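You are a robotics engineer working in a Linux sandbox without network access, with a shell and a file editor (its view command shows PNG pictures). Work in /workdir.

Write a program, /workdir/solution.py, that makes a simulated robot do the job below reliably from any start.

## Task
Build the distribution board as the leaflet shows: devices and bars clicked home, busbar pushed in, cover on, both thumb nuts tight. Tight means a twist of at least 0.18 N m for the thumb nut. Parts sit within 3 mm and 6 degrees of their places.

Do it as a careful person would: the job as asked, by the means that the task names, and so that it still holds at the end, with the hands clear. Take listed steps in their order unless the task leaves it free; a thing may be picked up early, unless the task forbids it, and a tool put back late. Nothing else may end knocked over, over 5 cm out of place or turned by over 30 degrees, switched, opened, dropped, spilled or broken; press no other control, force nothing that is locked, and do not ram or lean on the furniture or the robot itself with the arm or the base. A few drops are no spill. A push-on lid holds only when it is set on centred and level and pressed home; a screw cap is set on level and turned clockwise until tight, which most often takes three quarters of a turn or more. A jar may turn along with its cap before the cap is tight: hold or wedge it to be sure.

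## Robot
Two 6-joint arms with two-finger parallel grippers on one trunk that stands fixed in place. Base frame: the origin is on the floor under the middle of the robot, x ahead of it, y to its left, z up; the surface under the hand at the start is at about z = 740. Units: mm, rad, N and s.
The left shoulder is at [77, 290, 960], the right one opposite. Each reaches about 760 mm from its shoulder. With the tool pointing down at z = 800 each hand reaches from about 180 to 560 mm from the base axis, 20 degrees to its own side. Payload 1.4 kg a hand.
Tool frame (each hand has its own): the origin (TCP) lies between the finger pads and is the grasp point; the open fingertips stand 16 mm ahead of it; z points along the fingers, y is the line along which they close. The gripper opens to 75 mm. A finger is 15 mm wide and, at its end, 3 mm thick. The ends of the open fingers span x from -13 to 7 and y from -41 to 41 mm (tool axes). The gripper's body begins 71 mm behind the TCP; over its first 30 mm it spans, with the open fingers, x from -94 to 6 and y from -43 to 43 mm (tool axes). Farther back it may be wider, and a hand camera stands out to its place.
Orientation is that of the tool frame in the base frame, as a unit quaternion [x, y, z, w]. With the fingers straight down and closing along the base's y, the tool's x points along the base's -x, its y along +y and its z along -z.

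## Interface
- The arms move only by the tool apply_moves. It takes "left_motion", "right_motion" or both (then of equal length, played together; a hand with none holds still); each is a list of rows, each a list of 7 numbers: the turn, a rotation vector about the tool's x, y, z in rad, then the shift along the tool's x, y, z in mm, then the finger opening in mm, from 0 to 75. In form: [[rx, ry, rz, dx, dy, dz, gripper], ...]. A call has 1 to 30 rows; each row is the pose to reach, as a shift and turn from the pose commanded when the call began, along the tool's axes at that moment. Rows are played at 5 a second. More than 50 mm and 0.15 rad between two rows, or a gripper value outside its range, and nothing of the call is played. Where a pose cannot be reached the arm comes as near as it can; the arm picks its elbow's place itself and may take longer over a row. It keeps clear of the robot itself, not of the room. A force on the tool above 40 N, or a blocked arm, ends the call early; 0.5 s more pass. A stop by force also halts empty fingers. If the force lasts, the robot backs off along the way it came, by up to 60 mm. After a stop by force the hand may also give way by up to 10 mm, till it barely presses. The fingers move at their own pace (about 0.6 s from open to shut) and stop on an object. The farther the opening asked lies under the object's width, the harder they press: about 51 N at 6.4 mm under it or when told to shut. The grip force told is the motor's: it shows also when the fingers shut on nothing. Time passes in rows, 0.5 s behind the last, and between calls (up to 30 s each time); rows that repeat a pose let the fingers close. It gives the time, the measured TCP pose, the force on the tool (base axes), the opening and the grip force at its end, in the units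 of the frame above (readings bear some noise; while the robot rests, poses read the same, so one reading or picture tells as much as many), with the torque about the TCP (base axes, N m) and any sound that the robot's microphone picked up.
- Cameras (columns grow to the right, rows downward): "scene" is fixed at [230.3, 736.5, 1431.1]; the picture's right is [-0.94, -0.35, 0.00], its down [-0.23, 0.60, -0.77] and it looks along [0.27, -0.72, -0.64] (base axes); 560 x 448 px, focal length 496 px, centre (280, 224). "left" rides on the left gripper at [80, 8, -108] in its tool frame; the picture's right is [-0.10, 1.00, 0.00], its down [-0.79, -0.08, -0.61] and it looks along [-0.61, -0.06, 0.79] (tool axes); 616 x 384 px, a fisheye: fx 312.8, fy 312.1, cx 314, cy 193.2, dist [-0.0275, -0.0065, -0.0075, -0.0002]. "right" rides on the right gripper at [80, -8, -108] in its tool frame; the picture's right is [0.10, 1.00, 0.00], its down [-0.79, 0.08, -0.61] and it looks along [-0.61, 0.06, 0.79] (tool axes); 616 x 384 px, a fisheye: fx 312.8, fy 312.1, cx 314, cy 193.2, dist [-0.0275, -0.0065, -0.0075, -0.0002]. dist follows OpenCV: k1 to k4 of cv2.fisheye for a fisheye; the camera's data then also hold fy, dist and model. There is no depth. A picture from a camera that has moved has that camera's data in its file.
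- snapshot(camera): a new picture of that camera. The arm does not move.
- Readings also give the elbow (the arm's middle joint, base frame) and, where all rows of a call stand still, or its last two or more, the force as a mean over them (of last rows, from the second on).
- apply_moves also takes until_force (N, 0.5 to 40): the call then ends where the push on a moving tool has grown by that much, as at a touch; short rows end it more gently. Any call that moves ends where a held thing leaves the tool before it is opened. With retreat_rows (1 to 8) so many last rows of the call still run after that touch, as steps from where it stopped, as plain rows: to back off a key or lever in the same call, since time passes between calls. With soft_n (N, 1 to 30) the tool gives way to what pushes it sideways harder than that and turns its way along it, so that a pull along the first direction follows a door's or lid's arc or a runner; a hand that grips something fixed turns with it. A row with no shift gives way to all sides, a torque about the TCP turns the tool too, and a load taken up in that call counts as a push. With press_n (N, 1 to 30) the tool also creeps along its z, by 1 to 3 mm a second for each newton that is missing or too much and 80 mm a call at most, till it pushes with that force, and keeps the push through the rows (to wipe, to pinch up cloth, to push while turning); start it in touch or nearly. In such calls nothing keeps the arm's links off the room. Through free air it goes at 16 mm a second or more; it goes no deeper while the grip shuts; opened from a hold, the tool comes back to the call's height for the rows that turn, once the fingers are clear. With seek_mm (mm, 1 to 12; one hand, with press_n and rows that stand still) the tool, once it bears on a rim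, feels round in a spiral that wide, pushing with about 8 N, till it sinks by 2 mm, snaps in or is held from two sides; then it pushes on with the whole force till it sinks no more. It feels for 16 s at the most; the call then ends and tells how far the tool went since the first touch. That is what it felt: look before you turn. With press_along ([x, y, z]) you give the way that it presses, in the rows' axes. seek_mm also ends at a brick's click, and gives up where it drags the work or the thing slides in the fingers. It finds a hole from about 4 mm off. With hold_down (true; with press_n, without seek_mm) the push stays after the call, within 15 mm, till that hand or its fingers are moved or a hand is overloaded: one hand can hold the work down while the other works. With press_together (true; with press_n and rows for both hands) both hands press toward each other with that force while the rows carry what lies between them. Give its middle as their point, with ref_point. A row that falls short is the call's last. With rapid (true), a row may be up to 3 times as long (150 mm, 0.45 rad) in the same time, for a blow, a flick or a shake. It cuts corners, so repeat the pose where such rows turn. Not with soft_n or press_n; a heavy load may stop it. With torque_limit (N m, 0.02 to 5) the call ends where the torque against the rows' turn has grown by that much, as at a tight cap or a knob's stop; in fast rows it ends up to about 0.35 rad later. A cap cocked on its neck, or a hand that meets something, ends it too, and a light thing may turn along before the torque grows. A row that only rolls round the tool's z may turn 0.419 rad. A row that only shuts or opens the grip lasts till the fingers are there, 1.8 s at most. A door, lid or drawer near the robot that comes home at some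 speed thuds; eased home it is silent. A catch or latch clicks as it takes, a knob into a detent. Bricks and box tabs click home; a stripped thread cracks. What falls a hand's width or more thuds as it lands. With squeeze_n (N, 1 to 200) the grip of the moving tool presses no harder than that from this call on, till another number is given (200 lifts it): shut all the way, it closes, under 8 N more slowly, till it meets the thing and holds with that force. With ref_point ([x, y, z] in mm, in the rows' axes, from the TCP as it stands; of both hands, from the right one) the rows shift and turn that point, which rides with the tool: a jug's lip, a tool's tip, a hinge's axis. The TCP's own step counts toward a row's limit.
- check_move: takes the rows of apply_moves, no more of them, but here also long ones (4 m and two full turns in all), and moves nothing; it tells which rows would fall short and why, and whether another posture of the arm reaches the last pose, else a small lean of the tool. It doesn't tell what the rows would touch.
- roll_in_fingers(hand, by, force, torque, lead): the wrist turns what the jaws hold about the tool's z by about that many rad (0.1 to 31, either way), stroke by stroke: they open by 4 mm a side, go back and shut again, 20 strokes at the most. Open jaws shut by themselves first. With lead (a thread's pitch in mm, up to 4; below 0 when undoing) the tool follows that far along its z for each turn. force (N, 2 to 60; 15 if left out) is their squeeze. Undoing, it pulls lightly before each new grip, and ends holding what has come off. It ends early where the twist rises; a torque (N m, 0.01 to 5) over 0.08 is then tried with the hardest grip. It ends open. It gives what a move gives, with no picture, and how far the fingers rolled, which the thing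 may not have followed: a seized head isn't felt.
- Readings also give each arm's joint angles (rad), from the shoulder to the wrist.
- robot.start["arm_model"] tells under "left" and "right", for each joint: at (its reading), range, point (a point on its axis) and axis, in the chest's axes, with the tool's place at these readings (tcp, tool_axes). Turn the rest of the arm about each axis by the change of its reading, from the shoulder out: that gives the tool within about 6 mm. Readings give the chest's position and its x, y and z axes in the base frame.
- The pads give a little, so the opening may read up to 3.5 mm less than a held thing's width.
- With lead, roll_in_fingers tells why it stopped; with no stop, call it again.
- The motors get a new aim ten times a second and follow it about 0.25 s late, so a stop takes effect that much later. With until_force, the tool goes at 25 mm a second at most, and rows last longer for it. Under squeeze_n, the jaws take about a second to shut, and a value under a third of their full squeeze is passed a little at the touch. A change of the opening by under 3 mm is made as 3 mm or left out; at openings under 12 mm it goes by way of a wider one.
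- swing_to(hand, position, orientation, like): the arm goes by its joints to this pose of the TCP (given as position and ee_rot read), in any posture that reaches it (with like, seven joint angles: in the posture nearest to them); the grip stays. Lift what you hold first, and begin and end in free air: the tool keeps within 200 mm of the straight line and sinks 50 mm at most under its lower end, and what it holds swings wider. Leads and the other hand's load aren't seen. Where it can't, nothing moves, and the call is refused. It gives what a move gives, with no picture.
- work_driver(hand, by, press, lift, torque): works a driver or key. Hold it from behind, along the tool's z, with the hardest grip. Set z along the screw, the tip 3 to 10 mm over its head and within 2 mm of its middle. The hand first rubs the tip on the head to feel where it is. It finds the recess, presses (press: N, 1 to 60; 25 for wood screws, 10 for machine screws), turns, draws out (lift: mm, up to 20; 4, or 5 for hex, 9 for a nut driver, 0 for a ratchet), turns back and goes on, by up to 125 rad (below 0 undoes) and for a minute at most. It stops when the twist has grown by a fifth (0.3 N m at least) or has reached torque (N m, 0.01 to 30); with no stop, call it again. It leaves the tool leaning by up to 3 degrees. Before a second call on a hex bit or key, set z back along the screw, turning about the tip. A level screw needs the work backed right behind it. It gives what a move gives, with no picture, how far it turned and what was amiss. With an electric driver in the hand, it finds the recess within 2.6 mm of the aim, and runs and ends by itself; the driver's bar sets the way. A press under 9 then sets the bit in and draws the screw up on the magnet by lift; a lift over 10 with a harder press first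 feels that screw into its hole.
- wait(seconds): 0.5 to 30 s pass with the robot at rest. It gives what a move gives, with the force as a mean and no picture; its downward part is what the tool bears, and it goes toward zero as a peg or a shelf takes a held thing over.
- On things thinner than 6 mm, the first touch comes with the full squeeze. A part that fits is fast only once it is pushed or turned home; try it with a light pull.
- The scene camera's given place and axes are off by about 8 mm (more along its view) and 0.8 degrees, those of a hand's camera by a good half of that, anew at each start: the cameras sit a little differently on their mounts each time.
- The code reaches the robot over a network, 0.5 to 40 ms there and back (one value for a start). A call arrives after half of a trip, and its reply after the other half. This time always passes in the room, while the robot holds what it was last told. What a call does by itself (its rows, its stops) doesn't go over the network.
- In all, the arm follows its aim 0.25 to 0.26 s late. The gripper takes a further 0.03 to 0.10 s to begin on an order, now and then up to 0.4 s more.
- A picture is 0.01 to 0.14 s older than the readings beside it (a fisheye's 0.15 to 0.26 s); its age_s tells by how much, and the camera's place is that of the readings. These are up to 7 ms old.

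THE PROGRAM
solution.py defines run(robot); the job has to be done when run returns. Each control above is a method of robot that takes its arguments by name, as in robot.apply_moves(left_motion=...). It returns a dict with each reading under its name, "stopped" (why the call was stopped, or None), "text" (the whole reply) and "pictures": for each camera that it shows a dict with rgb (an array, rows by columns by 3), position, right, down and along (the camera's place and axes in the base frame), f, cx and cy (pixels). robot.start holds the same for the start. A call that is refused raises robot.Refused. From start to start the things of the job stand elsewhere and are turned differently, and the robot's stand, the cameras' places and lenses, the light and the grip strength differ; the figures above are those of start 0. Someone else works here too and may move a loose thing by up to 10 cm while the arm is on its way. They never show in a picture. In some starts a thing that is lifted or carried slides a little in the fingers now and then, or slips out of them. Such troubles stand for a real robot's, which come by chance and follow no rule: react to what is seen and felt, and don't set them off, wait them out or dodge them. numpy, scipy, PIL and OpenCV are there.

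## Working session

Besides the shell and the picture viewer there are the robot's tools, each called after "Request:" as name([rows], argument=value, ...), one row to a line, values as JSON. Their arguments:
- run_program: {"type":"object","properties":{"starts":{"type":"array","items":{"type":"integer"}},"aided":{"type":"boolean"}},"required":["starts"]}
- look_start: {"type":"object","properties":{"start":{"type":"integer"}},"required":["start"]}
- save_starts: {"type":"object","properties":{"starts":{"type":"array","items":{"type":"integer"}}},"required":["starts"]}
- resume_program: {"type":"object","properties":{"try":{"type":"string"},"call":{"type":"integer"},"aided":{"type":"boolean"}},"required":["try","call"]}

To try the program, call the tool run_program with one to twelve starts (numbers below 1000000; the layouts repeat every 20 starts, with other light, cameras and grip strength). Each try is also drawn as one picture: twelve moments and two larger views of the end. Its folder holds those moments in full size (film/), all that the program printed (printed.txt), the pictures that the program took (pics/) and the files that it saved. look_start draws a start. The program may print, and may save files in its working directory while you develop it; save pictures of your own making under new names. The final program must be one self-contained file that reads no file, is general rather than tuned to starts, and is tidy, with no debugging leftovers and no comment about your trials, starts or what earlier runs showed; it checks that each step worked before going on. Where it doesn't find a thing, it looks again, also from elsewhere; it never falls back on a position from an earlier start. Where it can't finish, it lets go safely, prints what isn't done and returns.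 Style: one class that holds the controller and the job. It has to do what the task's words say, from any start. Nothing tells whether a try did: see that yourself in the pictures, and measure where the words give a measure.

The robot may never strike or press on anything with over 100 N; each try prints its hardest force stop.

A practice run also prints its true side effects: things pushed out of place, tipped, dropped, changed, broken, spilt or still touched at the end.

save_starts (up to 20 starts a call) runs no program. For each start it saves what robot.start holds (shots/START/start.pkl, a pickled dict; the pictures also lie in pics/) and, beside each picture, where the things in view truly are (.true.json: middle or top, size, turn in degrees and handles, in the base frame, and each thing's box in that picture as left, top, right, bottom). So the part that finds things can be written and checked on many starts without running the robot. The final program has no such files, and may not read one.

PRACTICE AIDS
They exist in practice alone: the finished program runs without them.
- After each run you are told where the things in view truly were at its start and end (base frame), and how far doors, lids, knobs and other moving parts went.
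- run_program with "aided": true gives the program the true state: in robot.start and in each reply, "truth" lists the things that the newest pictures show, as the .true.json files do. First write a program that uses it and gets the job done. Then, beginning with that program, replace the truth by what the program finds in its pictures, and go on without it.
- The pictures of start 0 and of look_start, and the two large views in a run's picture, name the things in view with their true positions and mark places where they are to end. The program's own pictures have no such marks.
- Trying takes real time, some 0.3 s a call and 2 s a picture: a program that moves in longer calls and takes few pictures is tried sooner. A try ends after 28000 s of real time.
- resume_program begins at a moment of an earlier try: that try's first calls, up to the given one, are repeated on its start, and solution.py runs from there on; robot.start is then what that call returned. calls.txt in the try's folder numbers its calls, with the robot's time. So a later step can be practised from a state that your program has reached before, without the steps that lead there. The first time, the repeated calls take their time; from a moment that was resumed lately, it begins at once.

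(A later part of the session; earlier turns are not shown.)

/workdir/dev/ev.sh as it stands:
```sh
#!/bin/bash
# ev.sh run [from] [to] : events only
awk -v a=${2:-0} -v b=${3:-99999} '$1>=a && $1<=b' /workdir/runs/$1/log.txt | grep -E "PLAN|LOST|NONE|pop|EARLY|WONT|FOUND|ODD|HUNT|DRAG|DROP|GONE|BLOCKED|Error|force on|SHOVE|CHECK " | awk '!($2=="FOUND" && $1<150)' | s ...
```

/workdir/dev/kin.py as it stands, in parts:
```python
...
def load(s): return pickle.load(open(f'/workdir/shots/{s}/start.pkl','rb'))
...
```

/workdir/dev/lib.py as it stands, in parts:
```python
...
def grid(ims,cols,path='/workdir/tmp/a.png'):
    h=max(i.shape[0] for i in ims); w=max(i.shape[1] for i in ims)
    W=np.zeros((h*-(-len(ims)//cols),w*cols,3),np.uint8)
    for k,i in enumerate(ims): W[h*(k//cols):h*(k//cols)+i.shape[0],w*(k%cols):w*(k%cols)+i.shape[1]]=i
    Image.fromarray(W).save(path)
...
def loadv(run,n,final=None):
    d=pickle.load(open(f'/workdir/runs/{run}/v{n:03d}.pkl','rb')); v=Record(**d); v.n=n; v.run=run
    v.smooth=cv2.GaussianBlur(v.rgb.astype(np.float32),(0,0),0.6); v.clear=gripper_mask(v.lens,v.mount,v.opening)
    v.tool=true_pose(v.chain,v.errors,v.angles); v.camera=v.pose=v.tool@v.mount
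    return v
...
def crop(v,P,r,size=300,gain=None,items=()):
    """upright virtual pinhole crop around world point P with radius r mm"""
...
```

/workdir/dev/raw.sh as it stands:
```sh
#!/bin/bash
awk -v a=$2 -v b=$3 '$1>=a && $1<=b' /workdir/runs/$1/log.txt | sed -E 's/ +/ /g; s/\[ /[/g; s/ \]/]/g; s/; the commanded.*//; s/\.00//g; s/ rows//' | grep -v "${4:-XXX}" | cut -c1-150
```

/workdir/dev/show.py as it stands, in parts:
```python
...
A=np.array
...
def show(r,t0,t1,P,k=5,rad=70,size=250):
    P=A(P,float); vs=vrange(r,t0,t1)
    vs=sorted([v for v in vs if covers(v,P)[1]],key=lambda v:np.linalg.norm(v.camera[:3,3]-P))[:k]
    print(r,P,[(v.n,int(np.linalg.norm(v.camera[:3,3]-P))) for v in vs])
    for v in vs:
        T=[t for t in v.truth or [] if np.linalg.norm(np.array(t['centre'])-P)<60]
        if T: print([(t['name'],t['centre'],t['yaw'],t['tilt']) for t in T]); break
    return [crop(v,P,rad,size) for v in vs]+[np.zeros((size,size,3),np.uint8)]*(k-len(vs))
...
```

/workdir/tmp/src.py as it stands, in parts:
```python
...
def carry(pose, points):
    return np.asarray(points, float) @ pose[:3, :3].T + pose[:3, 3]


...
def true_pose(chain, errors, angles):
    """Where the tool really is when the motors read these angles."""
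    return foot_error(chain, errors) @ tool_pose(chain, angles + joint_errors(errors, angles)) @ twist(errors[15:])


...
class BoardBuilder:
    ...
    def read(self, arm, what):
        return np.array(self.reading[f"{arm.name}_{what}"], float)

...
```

View /workdir/tmp/a.png

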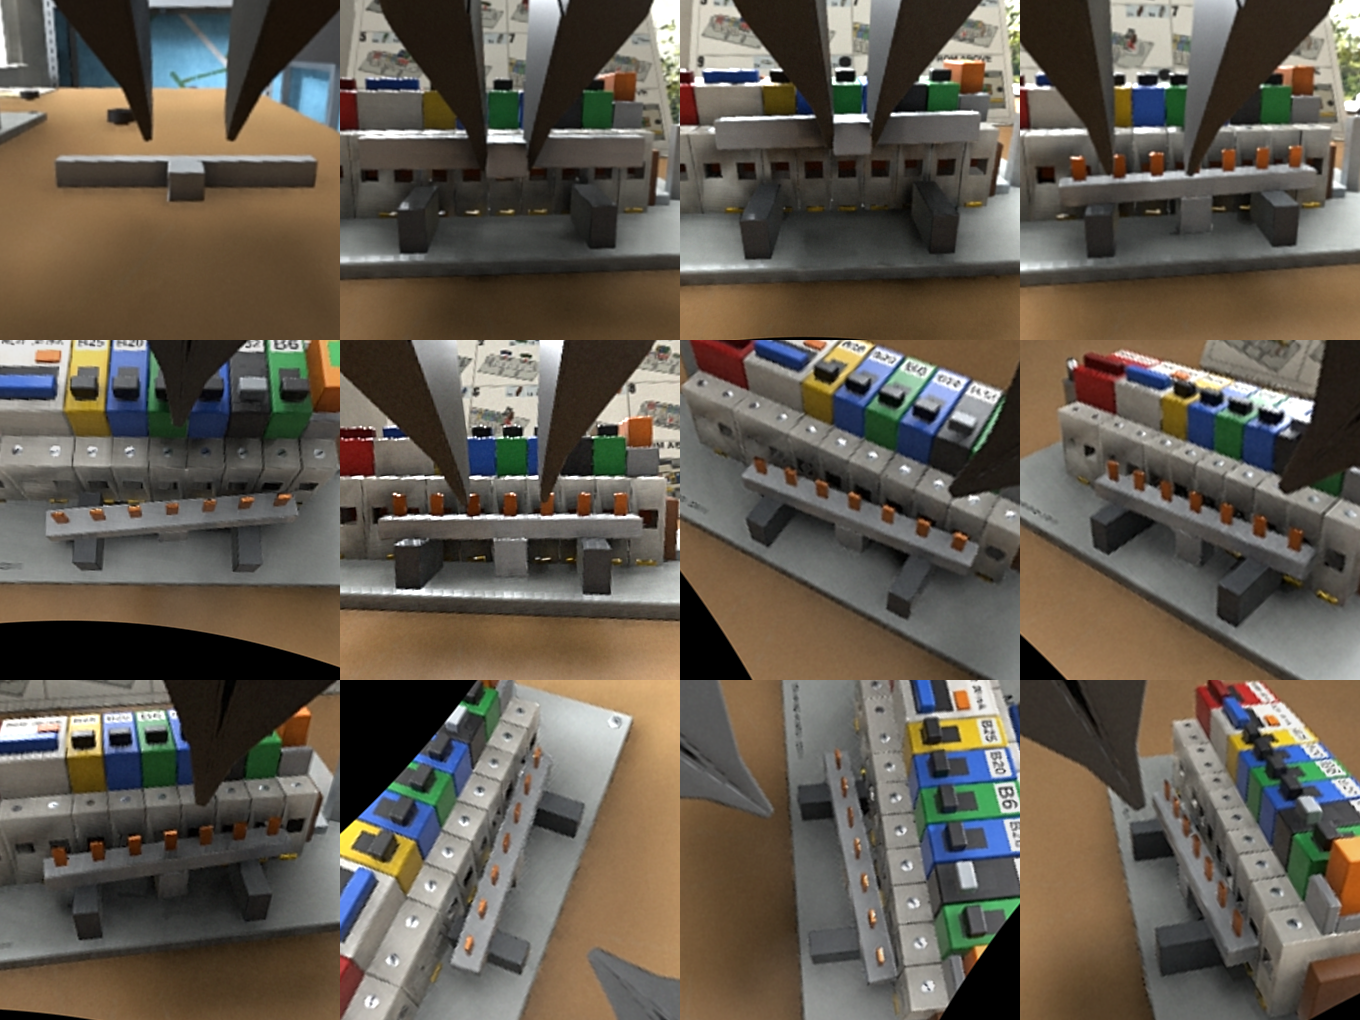

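```bash
cd /workdir; cat > dev/grips.py <<'E'
import glob,re,sys,numpy as np
np.set_printoptions(precision=1,suppress=True,linewidth=200)
rows=[]
for f in sorted(g for a in sys.argv[1:] for g in glob.glob('/workdir/runs/%s*/log.txt'%a)):
    part=None; view=None; cur=None
    for l in open(f):
        w=l.split()
        if w[1]=='PLAN': part=re.match(r'\S+ PLAN (.*?) (left|right) ',l).group(1); seat=' seat ' in l
        if w[2:3]==['view']: view=int(w[3])
        if w[1]=='grip':
            v=np.array(l.split('[')[1].split(']')[0].split(),float)
            cur=dict(run=f.split('/')[3],t=float(w[0]),part=part,seat=seat,view=view,score=float(w[2]),n=float(w[3]),v=v,short=[],miss=[]); rows.append(cur)
        if w[1]=='SHORT' and cur: cur['short'].append(' '.join(w[2:]))
        if w[1]=='servo' and cur and not cur['short'] and cur['seat']: cur['miss'].append(np.array(l.split('[')[1].split(']')[0].split(),float))
        if w[1] in('PLAN',): cur=None
import pickle; pickle.dump(rows,open('/workdir/tmp/grips.pkl','wb'))
for p in sorted({r['part'] for r in rows}):
    R=[r for r in rows if r['part']==p]; V=np.array([r['v'] for r in R]); d=np.linalg.norm(V[:,:3],axis=1)
    print('%-22s n %3d score p10 %.2f p50 %.2f  shift p50 %.1f p90 %.1f max %.1f  rot p90 %.1f'%(p,len(R),*np.percentile([r['score'] for r in R],[10,50]),*np.percentile(d,[50,90]),d.max(),np.percentile(abs(V[:,4]),90)))
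print()
for r in rows:
    if r['seat'] and (np.linalg.norm(r['v'][:3])>6 or (r['short'] and r['short'][-1].endswith('False') and float(r['short'][-1].split()[0])>3.5)): print(r['run'],r['t'],r['part'],'v',r['view'],r['score'],r['v'][[0,2,4]],r['short'])
E
python dev/grips.py 032 034 035 036
```

```text
arrester cartridge     n  43 score p10 0.52 p50 0.66  shift p50 0.8 p90 1.7 max 4.5  rot p90 2.1
arrester socket        n  38 score p10 0.43 p50 0.52  shift p50 1.0 p90 2.1 max 3.4  rot p90 1.1
black breaker          n  33 score p10 0.54 p50 0.63  shift p50 1.0 p90 2.6 max 4.5  rot p90 2.3
blue breaker           n  72 score p10 0.47 p50 0.59  shift p50 1.4 p90 3.1 max 12.3  rot p90 2.3
busbar                 n  44 score p10 0.53 p50 0.59  shift p50 1.2 p90 2.9 max 12.1  rot p90 3.9
cover                  n  29 score p10 0.43 p50 0.54  shift p50 0.9 p90 1.6 max 5.5  rot p90 0.6
earth bar              n  86 score p10 0.53 p50 0.65  shift p50 1.7 p90 4.9 max 6.7  rot p90 3.0
earth leakage breaker  n  48 score p10 0.49 p50 0.60  shift p50 1.2 p90 2.5 max 5.7  rot p90 2.6
end stop               n  36 score p10 0.49 p50 0.55  shift p50 1.2 p90 2.1 max 4.5  rot p90 2.6
green breaker          n  68 score p10 0.50 p50 0.58  shift p50 1.3 p90 3.4 max 10.8  rot p90 2.6
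main switch            n  53 score p10 0.49 p50 0.67  shift p50 0.9 p90 1.7 max 7.9  rot p90 0.9
neutral bar            n  82 score p10 0.54 p50 0.65  shift p50 1.6 p90 5.1 max 6.9  rot p90 2.7
thumb nut              n  75 score p10 0.48 p50 0.56  shift p50 1.6 p90 2.6 max 6.8  rot p90 1.6
yellow breaker         n  47 score p10 0.47 p50 0.59  shift p50 1.5 p90 3.5 max 11.3  rot p90 2.1

032_start231 1484.1 arrester cartridge v 174 0.64 [-0.7 -1.6  0.5] ['5.86', '7.24 False']
032_start231 1501.7 arrester cartridge v 175 0.7 [ 0.1 -0.3  0.5] ['6.38', '7.35 False']
034_start241 563.7 yellow breaker v 69 0.49 [-6.6 -9.2  2.8] ['0.34', '-0.04 True']
034_start241 601.8 blue breaker v 72 0.59 [ -0.2 -12.3  -2. ] ['-1.27', '-1.27 True']
034_start242 1124.6 arrester cartridge v 119 0.59 [-0.2  0.7  0.1] ['6.01', '7.30 False']
034_start244 1305.8 green breaker v 147 0.52 [1.1 0.8 0.5] ['24.50', '24.50 False']
034_start246 922.6 arrester socket v 98 0.43 [-0.6  2.4 -1.1] ['6.06', '7.33 False']
035_start250 1271.2 thumb nut v 135 0.49 [3.9 5.5 1.1] []
035_start252 509.4 earth bar v 71 0.49 [-0.2  0.2 -5.3] ['4.76', '4.64 False']
035_start252 1436.5 thumb nut v 142 0.55 [ 4.5  4.2 -0.2] []
035_start253 265.8 neutral bar v 42 0.55 [ 0.   2.  -3.2] ['3.68', '4.49 False']
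035_start253 282.3 neutral bar v 43 0.59 [ 0.3 -0.6  2.7] ['3.26', '3.74 False']
035_start253 297.4 neutral bar v 44 0.54 [-0.2  0.2 -0.7] ['3.24', '4.21 False']
036_start256 1636.8 busbar v 186 0.53 [-7.7  9.3  7.6] ['7.12', '7.12 False']
036_start256 1654.3 busbar v 187 0.65 [ 8.2 -7.1 -6.5] ['-3.35', '-1.71 False']
036_start257 1036.5 arrester cartridge v 114 0.36 [-3.5 -2.8 -1.9] ['24.64', '24.64 False']
036_start257 1056.4 arrester cartridge v 115 0.41 [ 0.8 -1.1  0.5] ['22.44', '22.44 False']
036_start257 1075.5 arrester cartridge v 116 0.37 [ 0.5 -0.4 -2.3] ['22.91', '22.91 False']
036_start257 1183.5 busbar v 125 0.53 [3.  6.  8.9] ['22.86', '22.86 False']
036_start259 677.0 blue breaker v 77 0.57 [-1.  -6.2 -0.1] ['-1.08', '-0.19 True']
036_start276 591.0 earth bar v 83 0.61 [0.1 2.4 1.1] ['2.03', '3.73 False']
036_start276 607.6 earth bar v 84 0.6 [-0.6  1.2  0.7] ['2.81', '4.55 False']
036_start276 625.9 earth bar v 85 0.69 [-0.2  0.4  0. ] ['3.03', '4.47 False']
036_start276 664.8 earth bar v 88 0.5 [-2.1  3.  -5.1] ['4.39', '5.18 False']
036_start276 683.9 earth bar v 89 0.49 [-1.9  2.7 -2.7] ['6.73', '7.35 False']
036_start276 700.5 earth bar v 90 0.54 [ 1.7 -2.8  8.2] ['3.51', '4.07 False']
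036_start276 1132.0 green breaker v 129 0.65 [-5.1 -9.5 -1.3] ['-0.16', '-0.17 True']
```

```bash
cd /workdir; cat src/o_plan.py; sed -n '/^def fit_pose/,/^def [a-z_]*(/p' src/c_vision.py; grep -n "^def " src/c_vision.py
```

```text
    # ---- planning how to take a part and where to put it

    def reach_costs(self, arm, tools):
        """The cost of taking up tool poses, of seeing them from before, and of leaving them upward or backward."""
        room = [slack(arm.chain, motor_angles(arm.chain, arm.errors, pose))
                for pose in (tools, shift(z=30) @ tools, tools @ shift(z=-HOVER))]
        eyes = (tools @ (shift(z=-HOVER) @ arm.mount))[..., :3, 3]
        costs = penalty(np.min(room, 0), 0.05, 0.12) + 5 * behind_trunk(eyes, tools[..., :3, 3])
        for other, tool in self.mishaps:
            if other is arm:
                alike = (tools[..., :3, :3] * tool[:3, :3]).sum((-1, -2)) > 2.8
                costs = costs + 5 * alike * (np.linalg.norm(tools[..., :3, 3] - tool[:3, 3], axis=-1) < 50)
        return costs

    def room_cost(self, arm, tool, width, solids, spare=SPARE):
        """The cost of the nearness of other things to the hand and the arm at a grip."""
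        balls = np.vstack([finger_balls(width), swept(finger_balls(min(width + spare, 75)))])
        fingers = clearance(solids, carry_balls(tool, balls), 8)
        if fingers < 1:
            return np.inf
        body = self.gap(arm, motor_angles(arm.chain, arm.errors, tool), solids, swept(arm.balls))
        return penalty(fingers, 1, 2) + penalty(body, 4, 8)

    def holding_cost(self, arm, tool, width, solids):
        return self.reach_costs(arm, tool) + self.room_cost(arm, tool, width, solids)

    def table_cost(self, tool, width):
        """Like room_cost, on a bare table."""
        fingers, body = ((balls[:, :3] @ tool[2, :3] - balls[:, 3]).min() + tool[2, 3] - TABLE_TOP
                         for balls in (finger_balls(width), self.arms[0].balls))
        return penalty(min(fingers, 8), 1, 2) + penalty(min(body, 25), 4, 8)

    def grip_costs(self, sort, pose, solids, skew=0):
        """For each arm and each grip, the cost of holding a part so at a pose."""
        sort.grips = sort.grips or grips_of(sort)
        tools = skewed(pose @ sort.grips.poses, skew)
        costs = np.array([self.reach_costs(arm, tools) for arm in self.arms])
        costs[:, (tools[:, 2, 2] > -0.4) | (np.abs(tools[:, 2, 1]) > 0.75)] = np.inf
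        for side, number in np.argwhere(np.isfinite(costs)):
            costs[side, number] += self.room_cost(self.arms[side], tools[number], sort.grips.widths[number], solids)
        return costs

    def room_on_table(self, points, part, shunned=()):
        """How far points on the table are from its edge, from all things but a part, and from the space round shunned parts."""
        solids = solids_of([self.leaflet, (TRUNK, np.eye(4))] + self.things(without=part))
        points = points * (1, 1, 0) + (TABLE_TOP + 4) * Z
        return np.min([gaps(solids, points).min(1), within(self.outline, points) - 10]
                      + [np.linalg.norm(points - middle_of(other), axis=1) - 100 for other in shunned], 0)

    def free_sites(self, part, shunned):
        """Places and headings on the table that leave room for a part."""
        form = part.sort.form
        radius = np.linalg.norm(form.high - form.low) / 2
        spots = np.array(list(itertools.product(range(280, 620, 20), range(-500, 501, 20), [TABLE_TOP])))
        room = self.room_on_table(spots, part, shunned) - min(radius, 60)
        merit, sites = np.where(room > 12, np.minimum(room, 70) - 0.06 * np.abs(spots[:, 1]), -np.inf), []
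        while np.isfinite(merit.max()) and len(sites) < 500:
            sites += [site for site in (shift(*spots[merit.argmax()]) @ turn(Z, yaw) for yaw in range(0, 360, 20)) if radius < 60
                      or self.room_on_table(carry(site, form.points[::9] - part.sort.middle), part, shunned).min() > 15]
            merit[np.linalg.norm(spots - spots[merit.argmax()], axis=1) < 75] = -np.inf
        return np.array(sites)

    def free_places(self, part, shunned):
        """Poses in which a part may be set down, and the rough cost of each grip there."""
        sort, grips, sites = part.sort, part.sort.grips, self.free_sites(part, shunned)
        awry = part.pose[2, 2] < -0.9 or not resting(sort, part.pose)
        places, costs = [], []
        for stance in sort.stances:
            if len(sites) and (awry or stance[2, 2] > 0.9 or stance[2, :3] @ part.pose[2, :3] > 0.9):
                stance = shift(*-carry(stance, sort.middle)[:2]) @ stance
                bare = np.array([self.table_cost(sites[0] @ stance @ pose, width) for pose, width in zip(grips.poses, grips.widths)])
                axes = (stance @ grips.poses)[:, 2]
                usable = np.isfinite(bare) & (axes[:, 2] < -0.4) & (np.abs(axes[:, 1]) < 0.3)
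                tools = sites[:, None] @ (stance @ grips.poses[usable] @ shift(z=-15))
                places.append(sites @ stance)
                costs.append(np.full((len(sites), 2, len(bare)), np.inf, np.float32))
                for side, arm in enumerate(self.arms):
                    room = slack(arm.chain, angles_of(arm.chain, tools) - arm.errors[:6])
                    costs[-1][:, side, usable] = penalty(room, 0.15, 0.2) + bare[usable]
        return (np.concatenate(places), np.concatenate(costs)) if places else ([], [])

    def plan(self, part, seat, aside=False, shunned=()):
        """The next move that brings a part toward its seat: an arm, a grip and maybe a place to set it down on the way."""
        sort, solids = part.sort, self.obstacles(without=part)
        firsts = [self.grip_costs(sort, part.pose, solids)]
        if firsts[0].min() > 3:
            firsts += [self.grip_costs(sort, part.pose, solids, skew) + (skew / 10) ** 2 + np.where(sort.grips.widths > 46, np.inf, 0)
                       for skew in SKEWS[1:]]
        first = np.min(firsts, 0) + sort.grips.costs
        grips, twins = sort.grips, [seat @ twin for twin in sort.twins]
        lasts = np.array([self.grip_costs(sort, self.board @ twin, self.obstacles(part, self.mounted_before(sort, seat)))
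                          for twin in twins])
        last = lasts.min(0) + 4 * (1 - grips.poses[:, :3, 2] @ sort.entry.way)
        if sort is NUT:
            stroke = np.isfinite(lasts + np.roll(lasts, 1, 0)).sum(0)
            last += 45 / (stroke + 0.1) + np.linalg.norm((grips.poses @ np.r_[self.arms[0].chain.wrist, 1])[:, :2], axis=1) / 12

        def move(costs, place=None):
            side, number = least(costs)
            return Record(arm=self.arms[side], grip=grips.poses[number], width=grips.widths[number], place=place,
                          seat=twins[lasts[:, side, number].argmin()], cost=costs.min(), taking=first[side, number],
                          skew=SKEWS[np.argmin([costs[side, number] for costs in firsts])])

        direct = move(first + last + (np.inf if aside else 0))
        if direct.cost <= first.min() + last.min() + REGRIP:
            return direct
        places, between = self.free_places(part, shunned)
        checked = set()
        for _ in range(300 if len(places) else 0):
            totals, steps = cheapest_way(first, between, last, grips.costs)
            if totals.min() >= direct.cost:
                break
            if checked.issuperset(steps):
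                return move(totals, places[steps[0][0]])
            for spot, side, number in set(steps) - checked:
                exact = self.holding_cost(self.arms[side], places[spot] @ grips.poses[number], grips.widths[number], solids)
                if exact > between[spot, side, number] + 1:
                    alike = (grips.poses[:, :3, :3] * grips.poses[number, :3, :3]).sum((1, 2)) > 2.95
                    between[spot, side, alike] = np.maximum(between[spot, side, alike], exact)
                between[spot, side, number] = exact
            checked.update(steps)
        return direct

    def mounted_before(self, sort, seat):
        """The parts that the board holds when it is a seat's turn."""
        count = [step[1] is seat for step in LEAFLET].index(True)
        return self.mounted + [Record(sort=sort, seat=seat) for sort, seat in LEAFLET[len(self.mounted):count]]

    def in_the_way(self, part):
        """The loose parts that must go for a part to be taken most easily."""
        costs = self.grip_costs(part.sort, part.pose, solids_of(self.furniture() + self.fixtures())) + part.sort.grips.costs
        near = [(other, solids_of([(other.sort.form, other.pose)])) for other in self.loose
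                if other is not part and np.linalg.norm(middle_of(other) - middle_of(part)) < 280]
        best = Record(cost=np.inf, parts=[])
        for side, number in np.transpose(np.unravel_index(costs.argsort(None), costs.shape)):
            if costs[side, number] >= best.cost:
                break
            tool, width = part.pose @ part.sort.grips.poses[number], part.sort.grips.widths[number]
            parts = [other for other, solids in near if self.room_cost(self.arms[side], tool, width, solids) > 2.5]
            best = min(best, Record(cost=costs[side, number] + 2 * REGRIP * len(parts), parts=parts), key=lambda way: way.cost)
        return best.parts

    def fingertip(self, spots, way, solids):
        """The arm and the tool pose, with its tip at the origin, that can press most easily along a way at all of some spots."""
        tools = np.array([turn(Z, heading) @ turn(Y, lean) @ turn(Z, roll - heading) @ DOWN @ shift(*-TIP)
                          for lean in range(0, 65, 5) for heading in range(0, 360, 15) for roll in range(0, 360, 15)])
        slant = tools[:, :3, 2] @ way
        costs = np.array([np.max([self.reach_costs(arm, shift(*spot) @ tools) for spot in spots], 0) for arm in self.arms])
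        costs += np.where(slant > 0.45, 25 * (1 - slant), np.inf)
        best = Record(cost=np.inf)
        for side, number in np.transpose(np.unravel_index(costs.argsort(None)[:1500], costs.shape)):
            if costs[side, number] >= best.cost - 0.5:
                break
            arm, tool = self.arms[side], tools[number]
            room = max(self.room_cost(arm, shift(*spot - 5 * way) @ tool, 0, solids, spare=0) for spot in spots)
            best = min(best, Record(cost=costs[side, number] + room, arm=arm, tool=tool), key=lambda option: option.cost)
        return best

    def ease_of(self, part, pose, solids):
        """A cost of taking a part at a pose that is low only if there are several ways, and else shrinks toward the arms."""
        costs = np.sort(self.grip_costs(part.sort, pose, solids) + part.sort.grips.costs, None)[:6]
        return np.minimum(costs, 20).mean() + min(np.linalg.norm(arm.chain.foot - pose[:3, 3]) for arm in self.arms) / 30

    def plan_drag(self, part):
        """A straight slide after which a part is easier to take, with the fingertip that does it, or None."""
        solids, points = self.obstacles(without=part), carry(part.pose, part.sort.form.points[::3])
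        balls = np.c_[points[:, :2], np.maximum(points[:, 2], points[:, 2].min() + 4), np.zeros(len(points))]
        now, options = self.ease_of(part, part.pose, solids), []
        needed = min(clearance(solids, balls) - 0.5, 3)
        for heading, length in itertools.product(range(0, 360, 20), (30, 60, 100, 140)):
            way = carry(turn(Z, heading), length * X)
            if (within(self.outline, [middle_of(part) + way])[0] > 50
                    and all(clearance(solids, balls + np.r_[way * k / length, 0]) > needed for k in range(5, length + 15, 5))):
                options.append((self.ease_of(part, shift(*way) @ part.pose, solids) + length / 60, way))
        spot = top_spot(part.sort.form, part.pose)
        for cost, way in sorted(options, key=lambda option: option[0])[:8]:
            finger = self.fingertip([spot, spot + way / 2, spot + way], -Z, solids) if cost < now else None
            if finger and np.isfinite(finger.cost):
                return Record(arm=finger.arm, tool=shift(*spot) @ finger.tool, way=way)
        return None
def fit_pose(views, form, pose, reaches, others=(), firm=None, expected=None):
    """Pulls a shape onto the edges of some pictures, against a firmness that holds it to an expected pose.
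    Also tells how many of its edges were found, and how firmly they fix it."""
    firm = firmness(np.eye(4), 30, 10) if firm is None else firm
    for reach in reaches:
        terms, wanted = [], 10
        for view in views:
            into = inverse(view.camera)
            edges = visible_edges(view, form, into @ pose, [(other, into @ place) for other, place in others])
            terms.append(edge_terms(view, form, into @ pose, edges, reach))
            wanted += edges.trust.sum()
        slopes, offsets, weights = (np.concatenate(column) for column in zip(*terms))
        back = np.zeros(6) if expected is None else untwist(inverse(pose) @ expected)
        step = np.zeros(6)
        for widen in (1.5, 1.5, 1, 1, 1):
            pull = weights * robust(slopes @ step - offsets, widen * max(reach / 2, 0.8))
            sharpness = EDGE_WEIGHT * (slopes.T * pull) @ slopes + firm
            step = np.linalg.solve(sharpness, EDGE_WEIGHT * (slopes.T * pull) @ offsets + firm @ back)
        pose = pose @ twist(step)
    return Record(pose=pose, score=pull.sum() / wanted, count=wanted, firm=sharpness)


def finger_outline(opening):
9:def finger_sections(opening, side):
14:def gripper_mask(lens, mount, opening):
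30:def trunk_mask(lens, camera):
40:def tones(rgb):
50:def sample(image, pixels):
58:def in_sight(view, pixels):
63:def cast_scene(scene, directions):
80:def visible_edges(view, form, pose, others=(), spacing=3.0):
111:def edge_strength(step, contrast):
121:def find_edges(view, pixels, across, contrast, reach):
144:def pixel_slopes(lens, points, across):
151:def adjoint(pose):
158:def edge_terms(view, form, pose, edges, reach):
167:def robust(miss, scale):
171:def firmness(frame_in_shape, millimetres, degrees):
178:def fit_pose(views, form, pose, reaches, others=(), firm=None, expected=None):
200:def finger_outline(opening):
216:def fit_mount(views, nominal):
239:def rough_board_poses(view):
```

```bash
cd /workdir; bash dev/ev.sh 036_start257 990 1330; bash dev/raw.sh 036_start257 1020 1058 | cut -c1-130 | head -70
```

```text
1009.5 PLAN cartridge R 4.7 w 34 lean 40 50 at [436 -304 746] seat
1105.2 PLAN cartridge R 9.5 w 34 lean 45 45 at [502 -259 746] seat
1159.7 PLAN busbar R 4.3 w 16 lean 30 30 at [381 -421 747] seat
1183.5 LOST busbar 0 16
1208 FOUND busbar [388.6 -41.5 747] [0 0 1] 0.6 0.9
1208 PLAN busbar L 11.4 w 16 lean 20 20 at [389 -42 747] [478.6 503.7 740]
1237.6 PLAN busbar L 3.4 w 16 lean 45 45 at [481 500 747] seat
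1278.1 PLAN cover R 4.7 w 11 lean 25 25 at [638 -412 751] seat
1319.2 PLAN thumb nut L 10 w 25.3 lean 10 10 at [335 -22 746] seat
1020.8 #840 r 2 [419.7 -348.5 786.7] err [-0.2 -0.2 -1.4] F [0. -0.8 -0.1] w 44.30 g 0 
1021.6 #841 r 1 [419.6 -348.5 786.9] err [-0.3 -0.2 -1.2] F [0.6 0. 0.3] w 44.30 g 0.20 
1021.6 #842 view 113 right
1021.6 refit arrester cartridge 0.70 0.24 101.50 [0.2 2.63 1.45] 0.60
1021.6 aim 1.21 2.49 1.66
1022.6 #843 r 2 [424.7 -332.7 773.6] err [1.9 -1.4 1.6] F [-0.3 0.5 0.3] w 44.30 g 0 
1022.6 servo [1.9 -1.36 1.69] [0.24 -0.05 -0.18]
1023.3 #844 r 1 [424.2 -332.7 772.4] err [2.8 -2.3 1.6] F [-0.3 -0.4 -0.1] w 44.30 g 0 
1023.3 servo [1.4 -1.37 0.5] [0.37 0.03 -0.06]
1024.1 #845 r 1 [422.8 -330.9 771.2] err [2.4 -1.5 0.7] F [-1. 0.5 0.4] w 44.30 g 0.10 
1024.1 servo [0.03 0.44 -0.76] [0.02 0.04 -0.1]
1025.0 #846 r 2 [422.4 -321.5 761.1] err [0.9 -0.5 0.7] F [-0.3 0.6 0.5] w 44.30 g 0 
1025.0 servo [-1.57 1.05 -0.18] [-0.33 0.19 -0.06]
1025.8 #847 r 1 [424.7 -317.7 755.5] err [1.4 -1. 1.2] F [-0.9 0.1 -0.7] w 44.30 g 0 
1025.8 servo [0.03 -0.19 0.36] [-0.35 0.17 -0.05]
1026.9 #848 r 2 [424.7 -317.3 755.2] err [1.4 -0.6 0.9] F [-0.1 0.9 0.5] w 33.20 g 52 
1027.8 #849 r 2 [424.8 -317.3 755.3] err [1.5 -0.6 1.] F [0. 0.1 0.8] w 33.20 g 52.30 
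1028.8 #850 r 2 [422.3 -316.7 768.4] err [-1.3 -0.2 -3.7] F [0.2 -0.1 -0.4] w 33.20 g 51.60 
1034.2 #851 r 24 [469.8 -150.4 889.] err [-1.5 0.1 -0.2] F [-2.7 0. 0.] w 32.90 g 52.10 
1035.8 #852 r 5 [497. -124.6 864.7] err [-1.6 -0.2 -0.1] F [0.5 1. 0.] w 32.90 g 51.90 
1036.5 #853 r 1 [496.9 -124.4 864.9] err [-1.6 -0. 0.1] F [-0.9 0.3 -0.4] w 32.90 g 52.20 
1036.5 #854 view 114 right
1036.5 grip 0.36 79 [-3.5 0.01 -2.83 -0.12 -1.87 0.15]
1036.5 local board 0.65 1131 [-1.16 0.29 1.42 0.68 0.17 -0.03]
1038.1 #855 r 2 [498. -127.2 852.6] err [0.6 0.6 4.5] F [-2.3 0.1 2.4] w 32.90 g 52.50 
1038.1 servo [0.48 0.89 4.67] [-0.15 0.4 -0.13]
1038.8 #856 r 1 [497.6 -126. 852.8] err [0.6 2.3 7.9] F [0.9 -1.1 2.9] w 32.90 g 51.50 
1038.8 servo [0.09 2.25 4.95] [-0.02 0.69 -0.02]
1039.6 #857 r 1 [497.4 -126. 852.3] err [0.6 3.6 10.7] F [0.2 -1.5 3.6] w 32.90 g 51.80 
1039.6 servo [0.09 2.37 4.53] [0.45 0.94 0.04]
1040.3 #858 r 1 [497.5 -125.9 852.3] err [0.8 5.1 13.6] F [-1.7 0.5 1.3] w 32.90 g 52.20 
1040.3 servo [0.12 2.37 4.45] [0.41 0.76 0.33]
1041.1 #859 r 1 [497.9 -127.3 852.] err [1.3 5. 18.3] F [-0.3 -0.6 4.5] w 32.90 g 52.20 
1041.1 servo [0.56 0.92 6.14] [0.41 0.68 0.15]
1041.8 #860 r 1 [498.1 -127.4 851.6] err [2. 5.2 22.3] F [-0.3 -1.8 4.5] w 32.90 g 52.10 
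1041.8 servo [0.61 1.03 6.47] [0.07 1.12 -0.05]
1042.5 #861 r 1 [497.6 -126.6 850.7] err [2.2 5.3 24.2] F [-3.2 -0.8 5.5] w 32.90 g 52.50 
1042.5 servo [0.05 1.88 6.19] [0.03 1.23 0.05]
1043.3 #862 r 1 [497.8 -126.8 850.7] err [2.7 4.8 26.5] F [-0.4 -1.5 6.5] w 32.90 g 52.20 
1043.3 servo [0.23 1.84 6.89] [0. 1.55 -0.02]
1044.0 #863 r 1 [497.8 -126.5 850.5] err [3.2 4.3 28.5] F [-0.7 -2.3 6.5] w 32.90 g 52.10 
1044.0 servo [0.25 2.27 7.38] [0.04 1.81 -0.13]
1044.8 #864 r 1 [498.2 -126.8 849.8] err [4.1 3.3 29.7] F [-3.4 -3. 7.8] w 32.90 g 52 
1044.8 servo [0.41 2.27 7.45] [-0.31 2.46 0.03]
1045.5 #865 r 1 [498.3 -126.5 850.1] err [4.9 2.1 30.6] F [-0.1 -3.9 7.1] w 32.90 g 52.70 
1045.5 servo [0.57 2.67 8.41] [-0.13 2.64 0.04]
1046.2 #866 r 1 [498.4 -126.3 849.9] err [6.1 0.8 31.3] F [-0.5 -2.7 6.9] w 32.90 g 51.70 
1046.2 servo [0.69 2.99 8.9] [-0.09 2.89 -0.07]
1047.0 #867 r 1 [498.3 -126. 849.5] err [7.5 -0.4 31.6] F [-0.3 -4.8 6.8] w 32.90 g 51.60 
1047.0 servo [0.69 3.35 9.17] [0.03 3. -0.38]
1047.7 #868 r 1 [498.3 -125.8 849.7] err [8.5 -1.7 32.4] F [-0.3 -4.7 6.9] w 32.90 g 52.20 
1047.7 servo [0.72 3.59 10.] [0.1 3.07 -0.41]
1048.5 #869 r 1 [498.4 -125.1 850.] err [9.7 -2.3 35.4] F [-0.7 -5.9 6.9] w 32.90 g 52 
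1048.5 servo [0.69 4.3 12.49] [0.05 3.11 -0.13]
1049.2 #870 r 1 [498.3 -124.8 849.7] err [10.8 -2.9 39.5] F [-1.4 -4.8 8.6] w 32.90 g 52.70 
1049.2 servo [0.67 4.71 14.48] [0.31 3.36 -0.15]
1050.0 #871 r 1 [498.4 -124.7 849.4] err [10.9 -3.8 42.8] F [-2.7 -6.3 9.3] w 32.90 g 51.70 
1050.0 servo [0.75 4.91 18.42] [0.62 3.61 0.33]
1050.7 #872 r 1 [499. -124. 848.8] err [11.4 -4.3 47.9] F [-2.2 -8.1 12.4] w 32.90 g 51.50 
1050.7 servo [1.17 6.18 23.22] [0.46 4.81 0.14]
1051.7 #873 r 2 [499.2 -123.8 847.2] err [22.2 2.5 76.3] F [-1.5 -8.3 17.8] w 32.90 g 52.20 
1051.7 SHORT 24.64
1051.7 CHECKPOINT in 873
1051.7 SHORT 24.64 False
1053.3 #874 r 5 [499.6 -122.2 851.7] err [11.8 -3.9 26.] F [2.3 -3.1 3.5] w 32.90 g 51.50 
1054.9 #875 r 5 [499.6 -128. 864.4] err [1.1 0.8 0.5] F [1.8 0.3 -1.2] w 32.90 g 51.30 
1055.7 #876 r 1 [499.2 -127.8 862.6] err [0.7 1. -1.3] F [0.8 0. -0.8] w 32.90 g 52 
1056.4 #877 r 1 [499.2 -127.8 862.6] err [0.7 1. -1.3] F [-0.5 -0.7 0.8] w 32.90 g 52.30 
1056.4 #878 view 115 right
1056.4 grip 0.41 71 [0.77 -0.03 -1.13 -0.1 0.51 0.1]
```

```bash
cd /workdir; cat > tmp/v1.py <<'E'
exec(open('/workdir/dev/show.py').read())
r='036_start257'
ims=[]
for n in (112,113,114,115,116,117,123,124,125,126,127,128):
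    v=loadv(r,n)
    T=true_pose(v.chain,v.errors,v.angles)
    P=carry(T,A([0,0,15.])) if v.held else carry(T,A([0,0,40.]))
    ims.append(crop(v,P,60,300)); print(n,v.held,v.clock)
grid(ims,4)
E
python tmp/v1.py
```

```text
112 None 1014.5
113 None 1021.6
114 arrester cartridge 1036.5
115 arrester cartridge 1056.4
116 arrester cartridge 1075.5
117 arrester cartridge 1098.9
123 None 1163.3
124 None 1170.5
125 busbar 1183.5
126 None 1190.8
127 None 1193.0
128 None 1195.5
```

View /workdir/tmp/a.png

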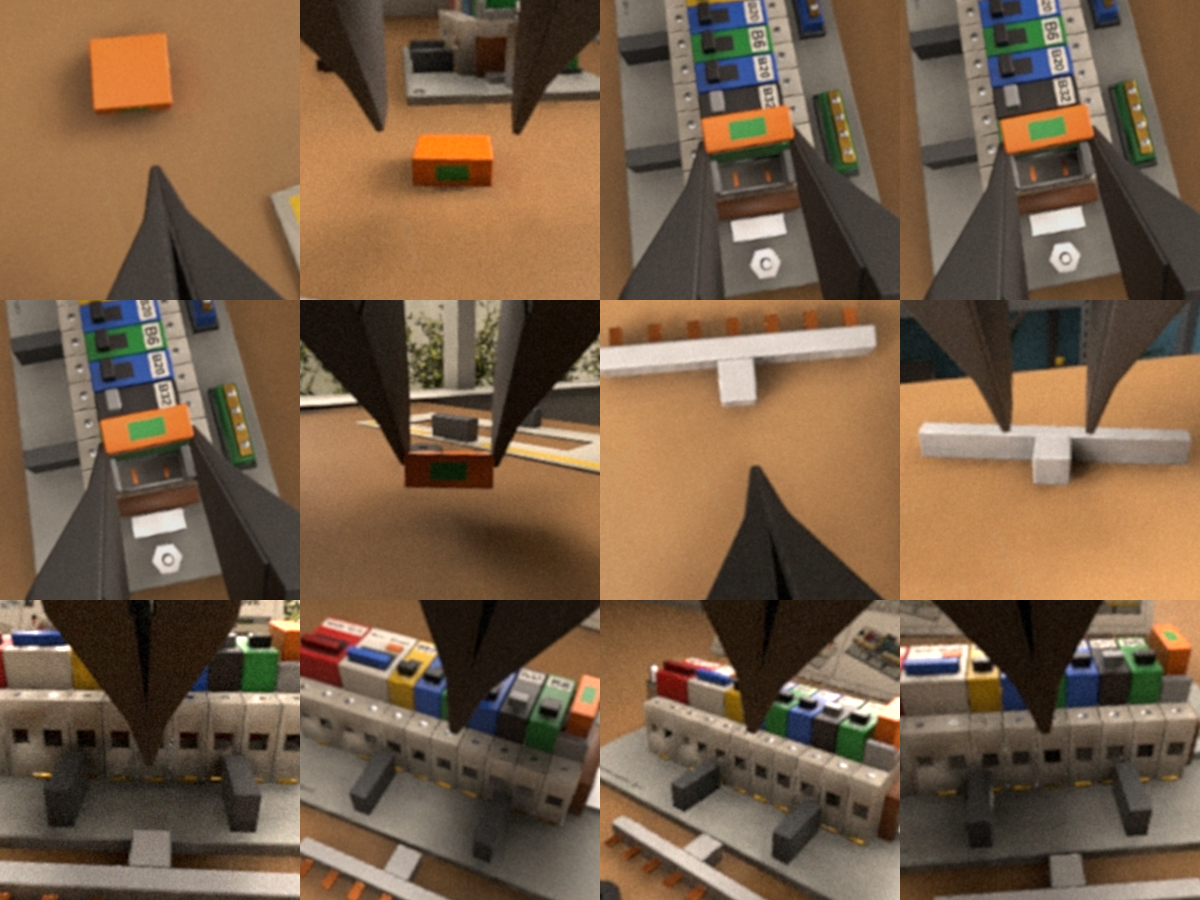

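```bash
cd /workdir; python - <<'E'
import pickle,numpy as np
np.set_printoptions(precision=1,suppress=True,linewidth=200)
rows=[r for r in pickle.load(open('tmp/grips.pkl','rb')) if r['seat'] and r['short'] and len(r['miss'])>3]
for p in sorted({r['part'] for r in rows}):
    R=[r for r in rows if r['part']==p]
    ok=[r for r in R if r['short'][-1].endswith('True') or float(r['short'][-1].split()[0])<3.5]
    ax=0 if p=='busbar' else 2
    def st(r):
        M=np.array(r['miss'])[1:]; lat=np.linalg.norm(np.delete(M,ax,1),axis=1); return lat.max(), abs(M[:-1,ax]).max(), abs(M[-1,ax]), lat[-1]
    S=np.array([st(r) for r in ok])
    print('%-22s ok %d lat p50/90/max'%(p,len(ok)),np.percentile(S[:,0],[50,90,100]),'along',np.percentile(S[:,1],[50,90,100]),'last along',np.percentile(S[:,2],[50,90,100]),'last lat',np.sort(S[:,3])[-3:],' bad',[np.array(st(r))[:2] for r in R if not any(r is o for o in ok)][:6])
E
bash dev/ev.sh 036_start276 540 800; bash dev/raw.sh 036_start276 585 608 | cut -c1-130
```

```text
arrester cartridge     ok 23 lat p50/90/max [2.  2.6 2.8] along [2.9 4.8 5.3] last along [4.2 6.  7.7] last lat [2.2 2.7 2.8]  bad [array([1.1, 4.4]), array([1.8, 2.1]), array([1.4, 1.1]), array([ 6.3, 18.4]), array([ 5. , 16.1]), array([ 6.7, 16.5])]
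arrester socket        ok 23 lat p50/90/max [2.2 2.9 3.3] along [3.6 4.9 6.6] last along [0.5 1.7 3.8] last lat [1.1 1.2 1.6]  bad [array([1.8, 5.1])]
black breaker          ok 24 lat p50/90/max [2.3 3.4 4.1] along [4.  5.4 6.2] last along [0.9 3.5 4.6] last lat [1.6 2.  2. ]  bad []
blue breaker           ok 49 lat p50/90/max [2.4 3.4 3.7] along [4.  5.4 6. ] last along [1.5 3.1 5.8] last lat [1.9 2.6 2.6]  bad []
busbar                 ok 23 lat p50/90/max [ 1.6  3.3 19.8] along [ 1.2  2.  12.7] last along [0.6 1.2 3.7] last lat [ 1.4  1.6 19.8]  bad [array([4.9, 2.8])]
cover                  ok 22 lat p50/90/max [1.8 2.5 3.7] along [3.1 4.5 6.4] last along [1.  2.2 3.8] last lat [1.3 1.6 1.9]  bad []
earth bar              ok 25 lat p50/90/max [1.5 2.3 2.6] along [3.5 4.1 4.8] last along [2.6 3.8 4.7] last lat [1.  1.2 1.3]  bad [array([1.4, 3.9]), array([1.5, 3.5]), array([1.1, 2.6]), array([1.9, 4.2]), array([2.9, 4.2]), array([1.8, 4.6])]
earth leakage breaker  ok 24 lat p50/90/max [3.5 5.  5.2] along [5.2 7.7 8.4] last along [1.5 2.8 3.8] last lat [1.6 2.3 2.8]  bad []
end stop               ok 23 lat p50/90/max [2.  2.9 3.3] along [2.4 4.  5.3] last along [0.8 1.6 2.5] last lat [1.4 1.7 2.3]  bad []
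green breaker          ok 48 lat p50/90/max [2.2 3.  3.9] along [4.  5.4 6.1] last along [0.8 2.7 4.2] last lat [1.6 1.7 1.9]  bad [array([ 4.8, 21.1])]
main switch            ok 24 lat p50/90/max [3.  4.  5.2] along [5.1 6.9 8.1] last along [1.1 2.8 3.5] last lat [1.7 1.7 2.2]  bad []
neutral bar            ok 24 lat p50/90/max [1.7 2.2 2.7] along [2.6 3.6 5.2] last along [2.3 4.1 4.3] last lat [1.9 1.9 2.2]  bad [array([2.3, 4.7]), array([1.6, 1.5]), array([1.4, 3.1])]
yellow breaker         ok 26 lat p50/90/max [2.2 3.5 3.7] along [4.  5.8 5.9] last along [0.8 2.4 6. ] last lat [1.9 2.  2.1]  bad []
542.6 PLAN earth bar R 17.7 w 56 lean 50 40 at [359 160 747] [280 -420 740]
576 PLAN earth bar R 2.1 w 14 lean 15 15 at [283 -418 751] seat
650.5 PLAN earth bar R 2.5 w 56 lean 20 20 at [479 -260 751] seat
720.8 PLAN earth bar R 3.6 w 14 lean 30 30 at [476 -259 751] seat
765.2 PLAN main switch L 10.6 w 44.6 lean 10 10 at [478 409 758] [271.2 164.1 757.7]
789.3 PLAN main switch R 3 w 44.6 lean 35 55 at [301 140 758] seat
797.8 REPLAN
585.8 #396 r 2 [284.1 -416.7 760.6] err [1. -0.9 0.2] F [-0.5 0.6 1.1] w 12.90 g 56.10 
586.7 #397 r 2 [282.1 -416. 774.9] err [-1. -0.3 -3.4] F [1.2 -0.1 0.] w 12.90 g 55.90 
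590.3 #398 r 15 [557.6 -83.7 787.8] err [1.1 0.5 1.3] F [-0.1 0.9 0.4] w 12.90 g 55.70 
591.0 #399 r 1 [557.5 -84. 787.5] err [1. 0.2 1.] F [0.2 -0.3 -0.2] w 12.90 g 56.20 
591.0 #400 view 83 right
591.0 grip 0.61 77.50 [0.13 -0.07 2.41 -0.07 1.11 -0.5]
591.0 local board 0.66 573.50 [-0.87 1.22 0.56 0.37 -0. 0.02]
591.9 #401 r 1 [558.2 -83. 779.2] err [0.7 -0.5 -1.] F [-1.7 -0.4 -0.1] w 12.90 g 55.30 
591.9 servo [0.71 -0.68 -0.99] [-0.09 -0.44 -0.22]
592.9 #402 r 1 [556.7 -82.5 776.2] err [-0.2 -0.4 -2.7] F [2.6 1. -2.2] w 12.90 g 55.60 
592.9 servo [-0.77 -0.07 -1.98] [-0.02 -0.11 0.34]
593.6 #403 r 1 [556.9 -81. 775.] err [-0.6 1.1 -3.1] F [2.6 -0.3 -1.9] w 12.90 g 56.10 
593.6 servo [-0.6 1.41 -1.] [-0.06 -0.11 0.02]
594.3 #404 r 1 [556.7 -83.1 774.8] err [-1.2 -0. -3.3] F [0.7 0. -0.3] w 12.90 g 56 
594.3 servo [-0.85 -0.69 -0.59] [-0.25 -0.12 -0.12]
595.1 #405 r 1 [557.5 -83.1 774.4] err [-0.9 -0.5 -3.6] F [0.6 0.9 -0.5] w 12.90 g 56 
595.1 servo [0.07 -0.56 -0.37] [0.13 0.3 -0.25]
596.0 #406 r 1 [558.6 -83.1 776.1] err [0.2 -0.9 0.1] F [-3.5 -0.3 0.] w 12.90 g 55.90 
596.0 servo [1.1 -0.59 3.52] [0.03 0.13 0.17]
596.7 #407 r 1 [558.4 -81.7 774.3] err [0.7 -0. 2.9] F [-1.7 -0.2 1.3] w 12.90 g 55.40 
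596.7 servo [0.97 0.83 3.92] [0.28 0.23 0.22]
597.9 #408 r 2 [557.2 -84.8 770.7] err [12.7 7.3 28.5] F [-1.8 -0.3 5.9] w 12.90 g 56.30 
597.9 SHORT 2.03
597.9 CHECKPOINT in 408
599.0 #409 r 2 [556.1 -83.4 770.1] err [25.3 19. 51.4] F [2.4 -0.5 11.2] w 12.90 g 55.80 
599.0 PUSH 10 [1.1 -1.4 1.42 -0.01 -0.36 -0.23]
599.9 #410 r 2 [556.2 -85.9 768.5] err [40.3 27.3 71.9] F [1.2 -0.7 15.8] w 12.90 g 56 
599.9 PUSH 15 [3.68 -1.43 -0.19 -0.42 -0.61 -0.34]
600.6 #411 r 1 [555.5 -85.8 767.7] err [52.3 36.3 87.8] F [0.1 -0.9 19.4] w 12.90 g 56 
600.6 PUSH 19 [3.64 -2.19 -0.99 -0.59 -0.78 -0.4]
601.6 #412 r 1 [553.1 -85.6 765.4] err [63.1 45.6 101.3] F [0. -0.7 24.1] w 12.90 g 56.20 
601.6 PUSH 23 [3.51 -4.84 -3.3 -1.4 -0.96 -0.45]
602.3 #413 r 1 [552.5 -85.7 764.6] err [66.5 48.2 104.9] F [-0.2 0.7 24.5] w 12.90 g 55.40 
602.3 PUSH 27 [3.61 -5.34 -4.09 -1.06 -0.95 -0.33]
604.0 #414 r 6 [557. -83.4 772.4] err [4.8 2.7 15.5] F [-2.9 -1.8 0.7] w 12.90 g 56 
604.0 SHORT 3.73 False
605.2 #415 r 3 [555.5 -83.9 777.6] err [-1.5 -1.6 -5.8] F [3.3 1.5 -1.3] w 12.90 g 56.10 
606.1 #416 r 2 [557.1 -83.4 786.9] err [0.7 -0. 2.7] F [3.6 0.9 -1.3] w 12.90 g 56 
606.9 #417 r 1 [556.9 -84.4 785.5] err [0.5 -1. 1.2] F [-0.9 -0.3 0.4] w 12.90 g 56.70 
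607.6 #418 r 1 [556.9 -84.4 785.5] err [0.5 -1. 1.2] F [-0.8 -0.7 -0.3] w 12.90 g 56 
607.6 #419 view 84 right
607.6 grip 0.60 75 [-0.56 0.03 1.25 -0.07 0.72 -0.05]
607.6 local board 0.66 576 [-0.06 1.24 0.58 0.34 -0.07 0.07]
```

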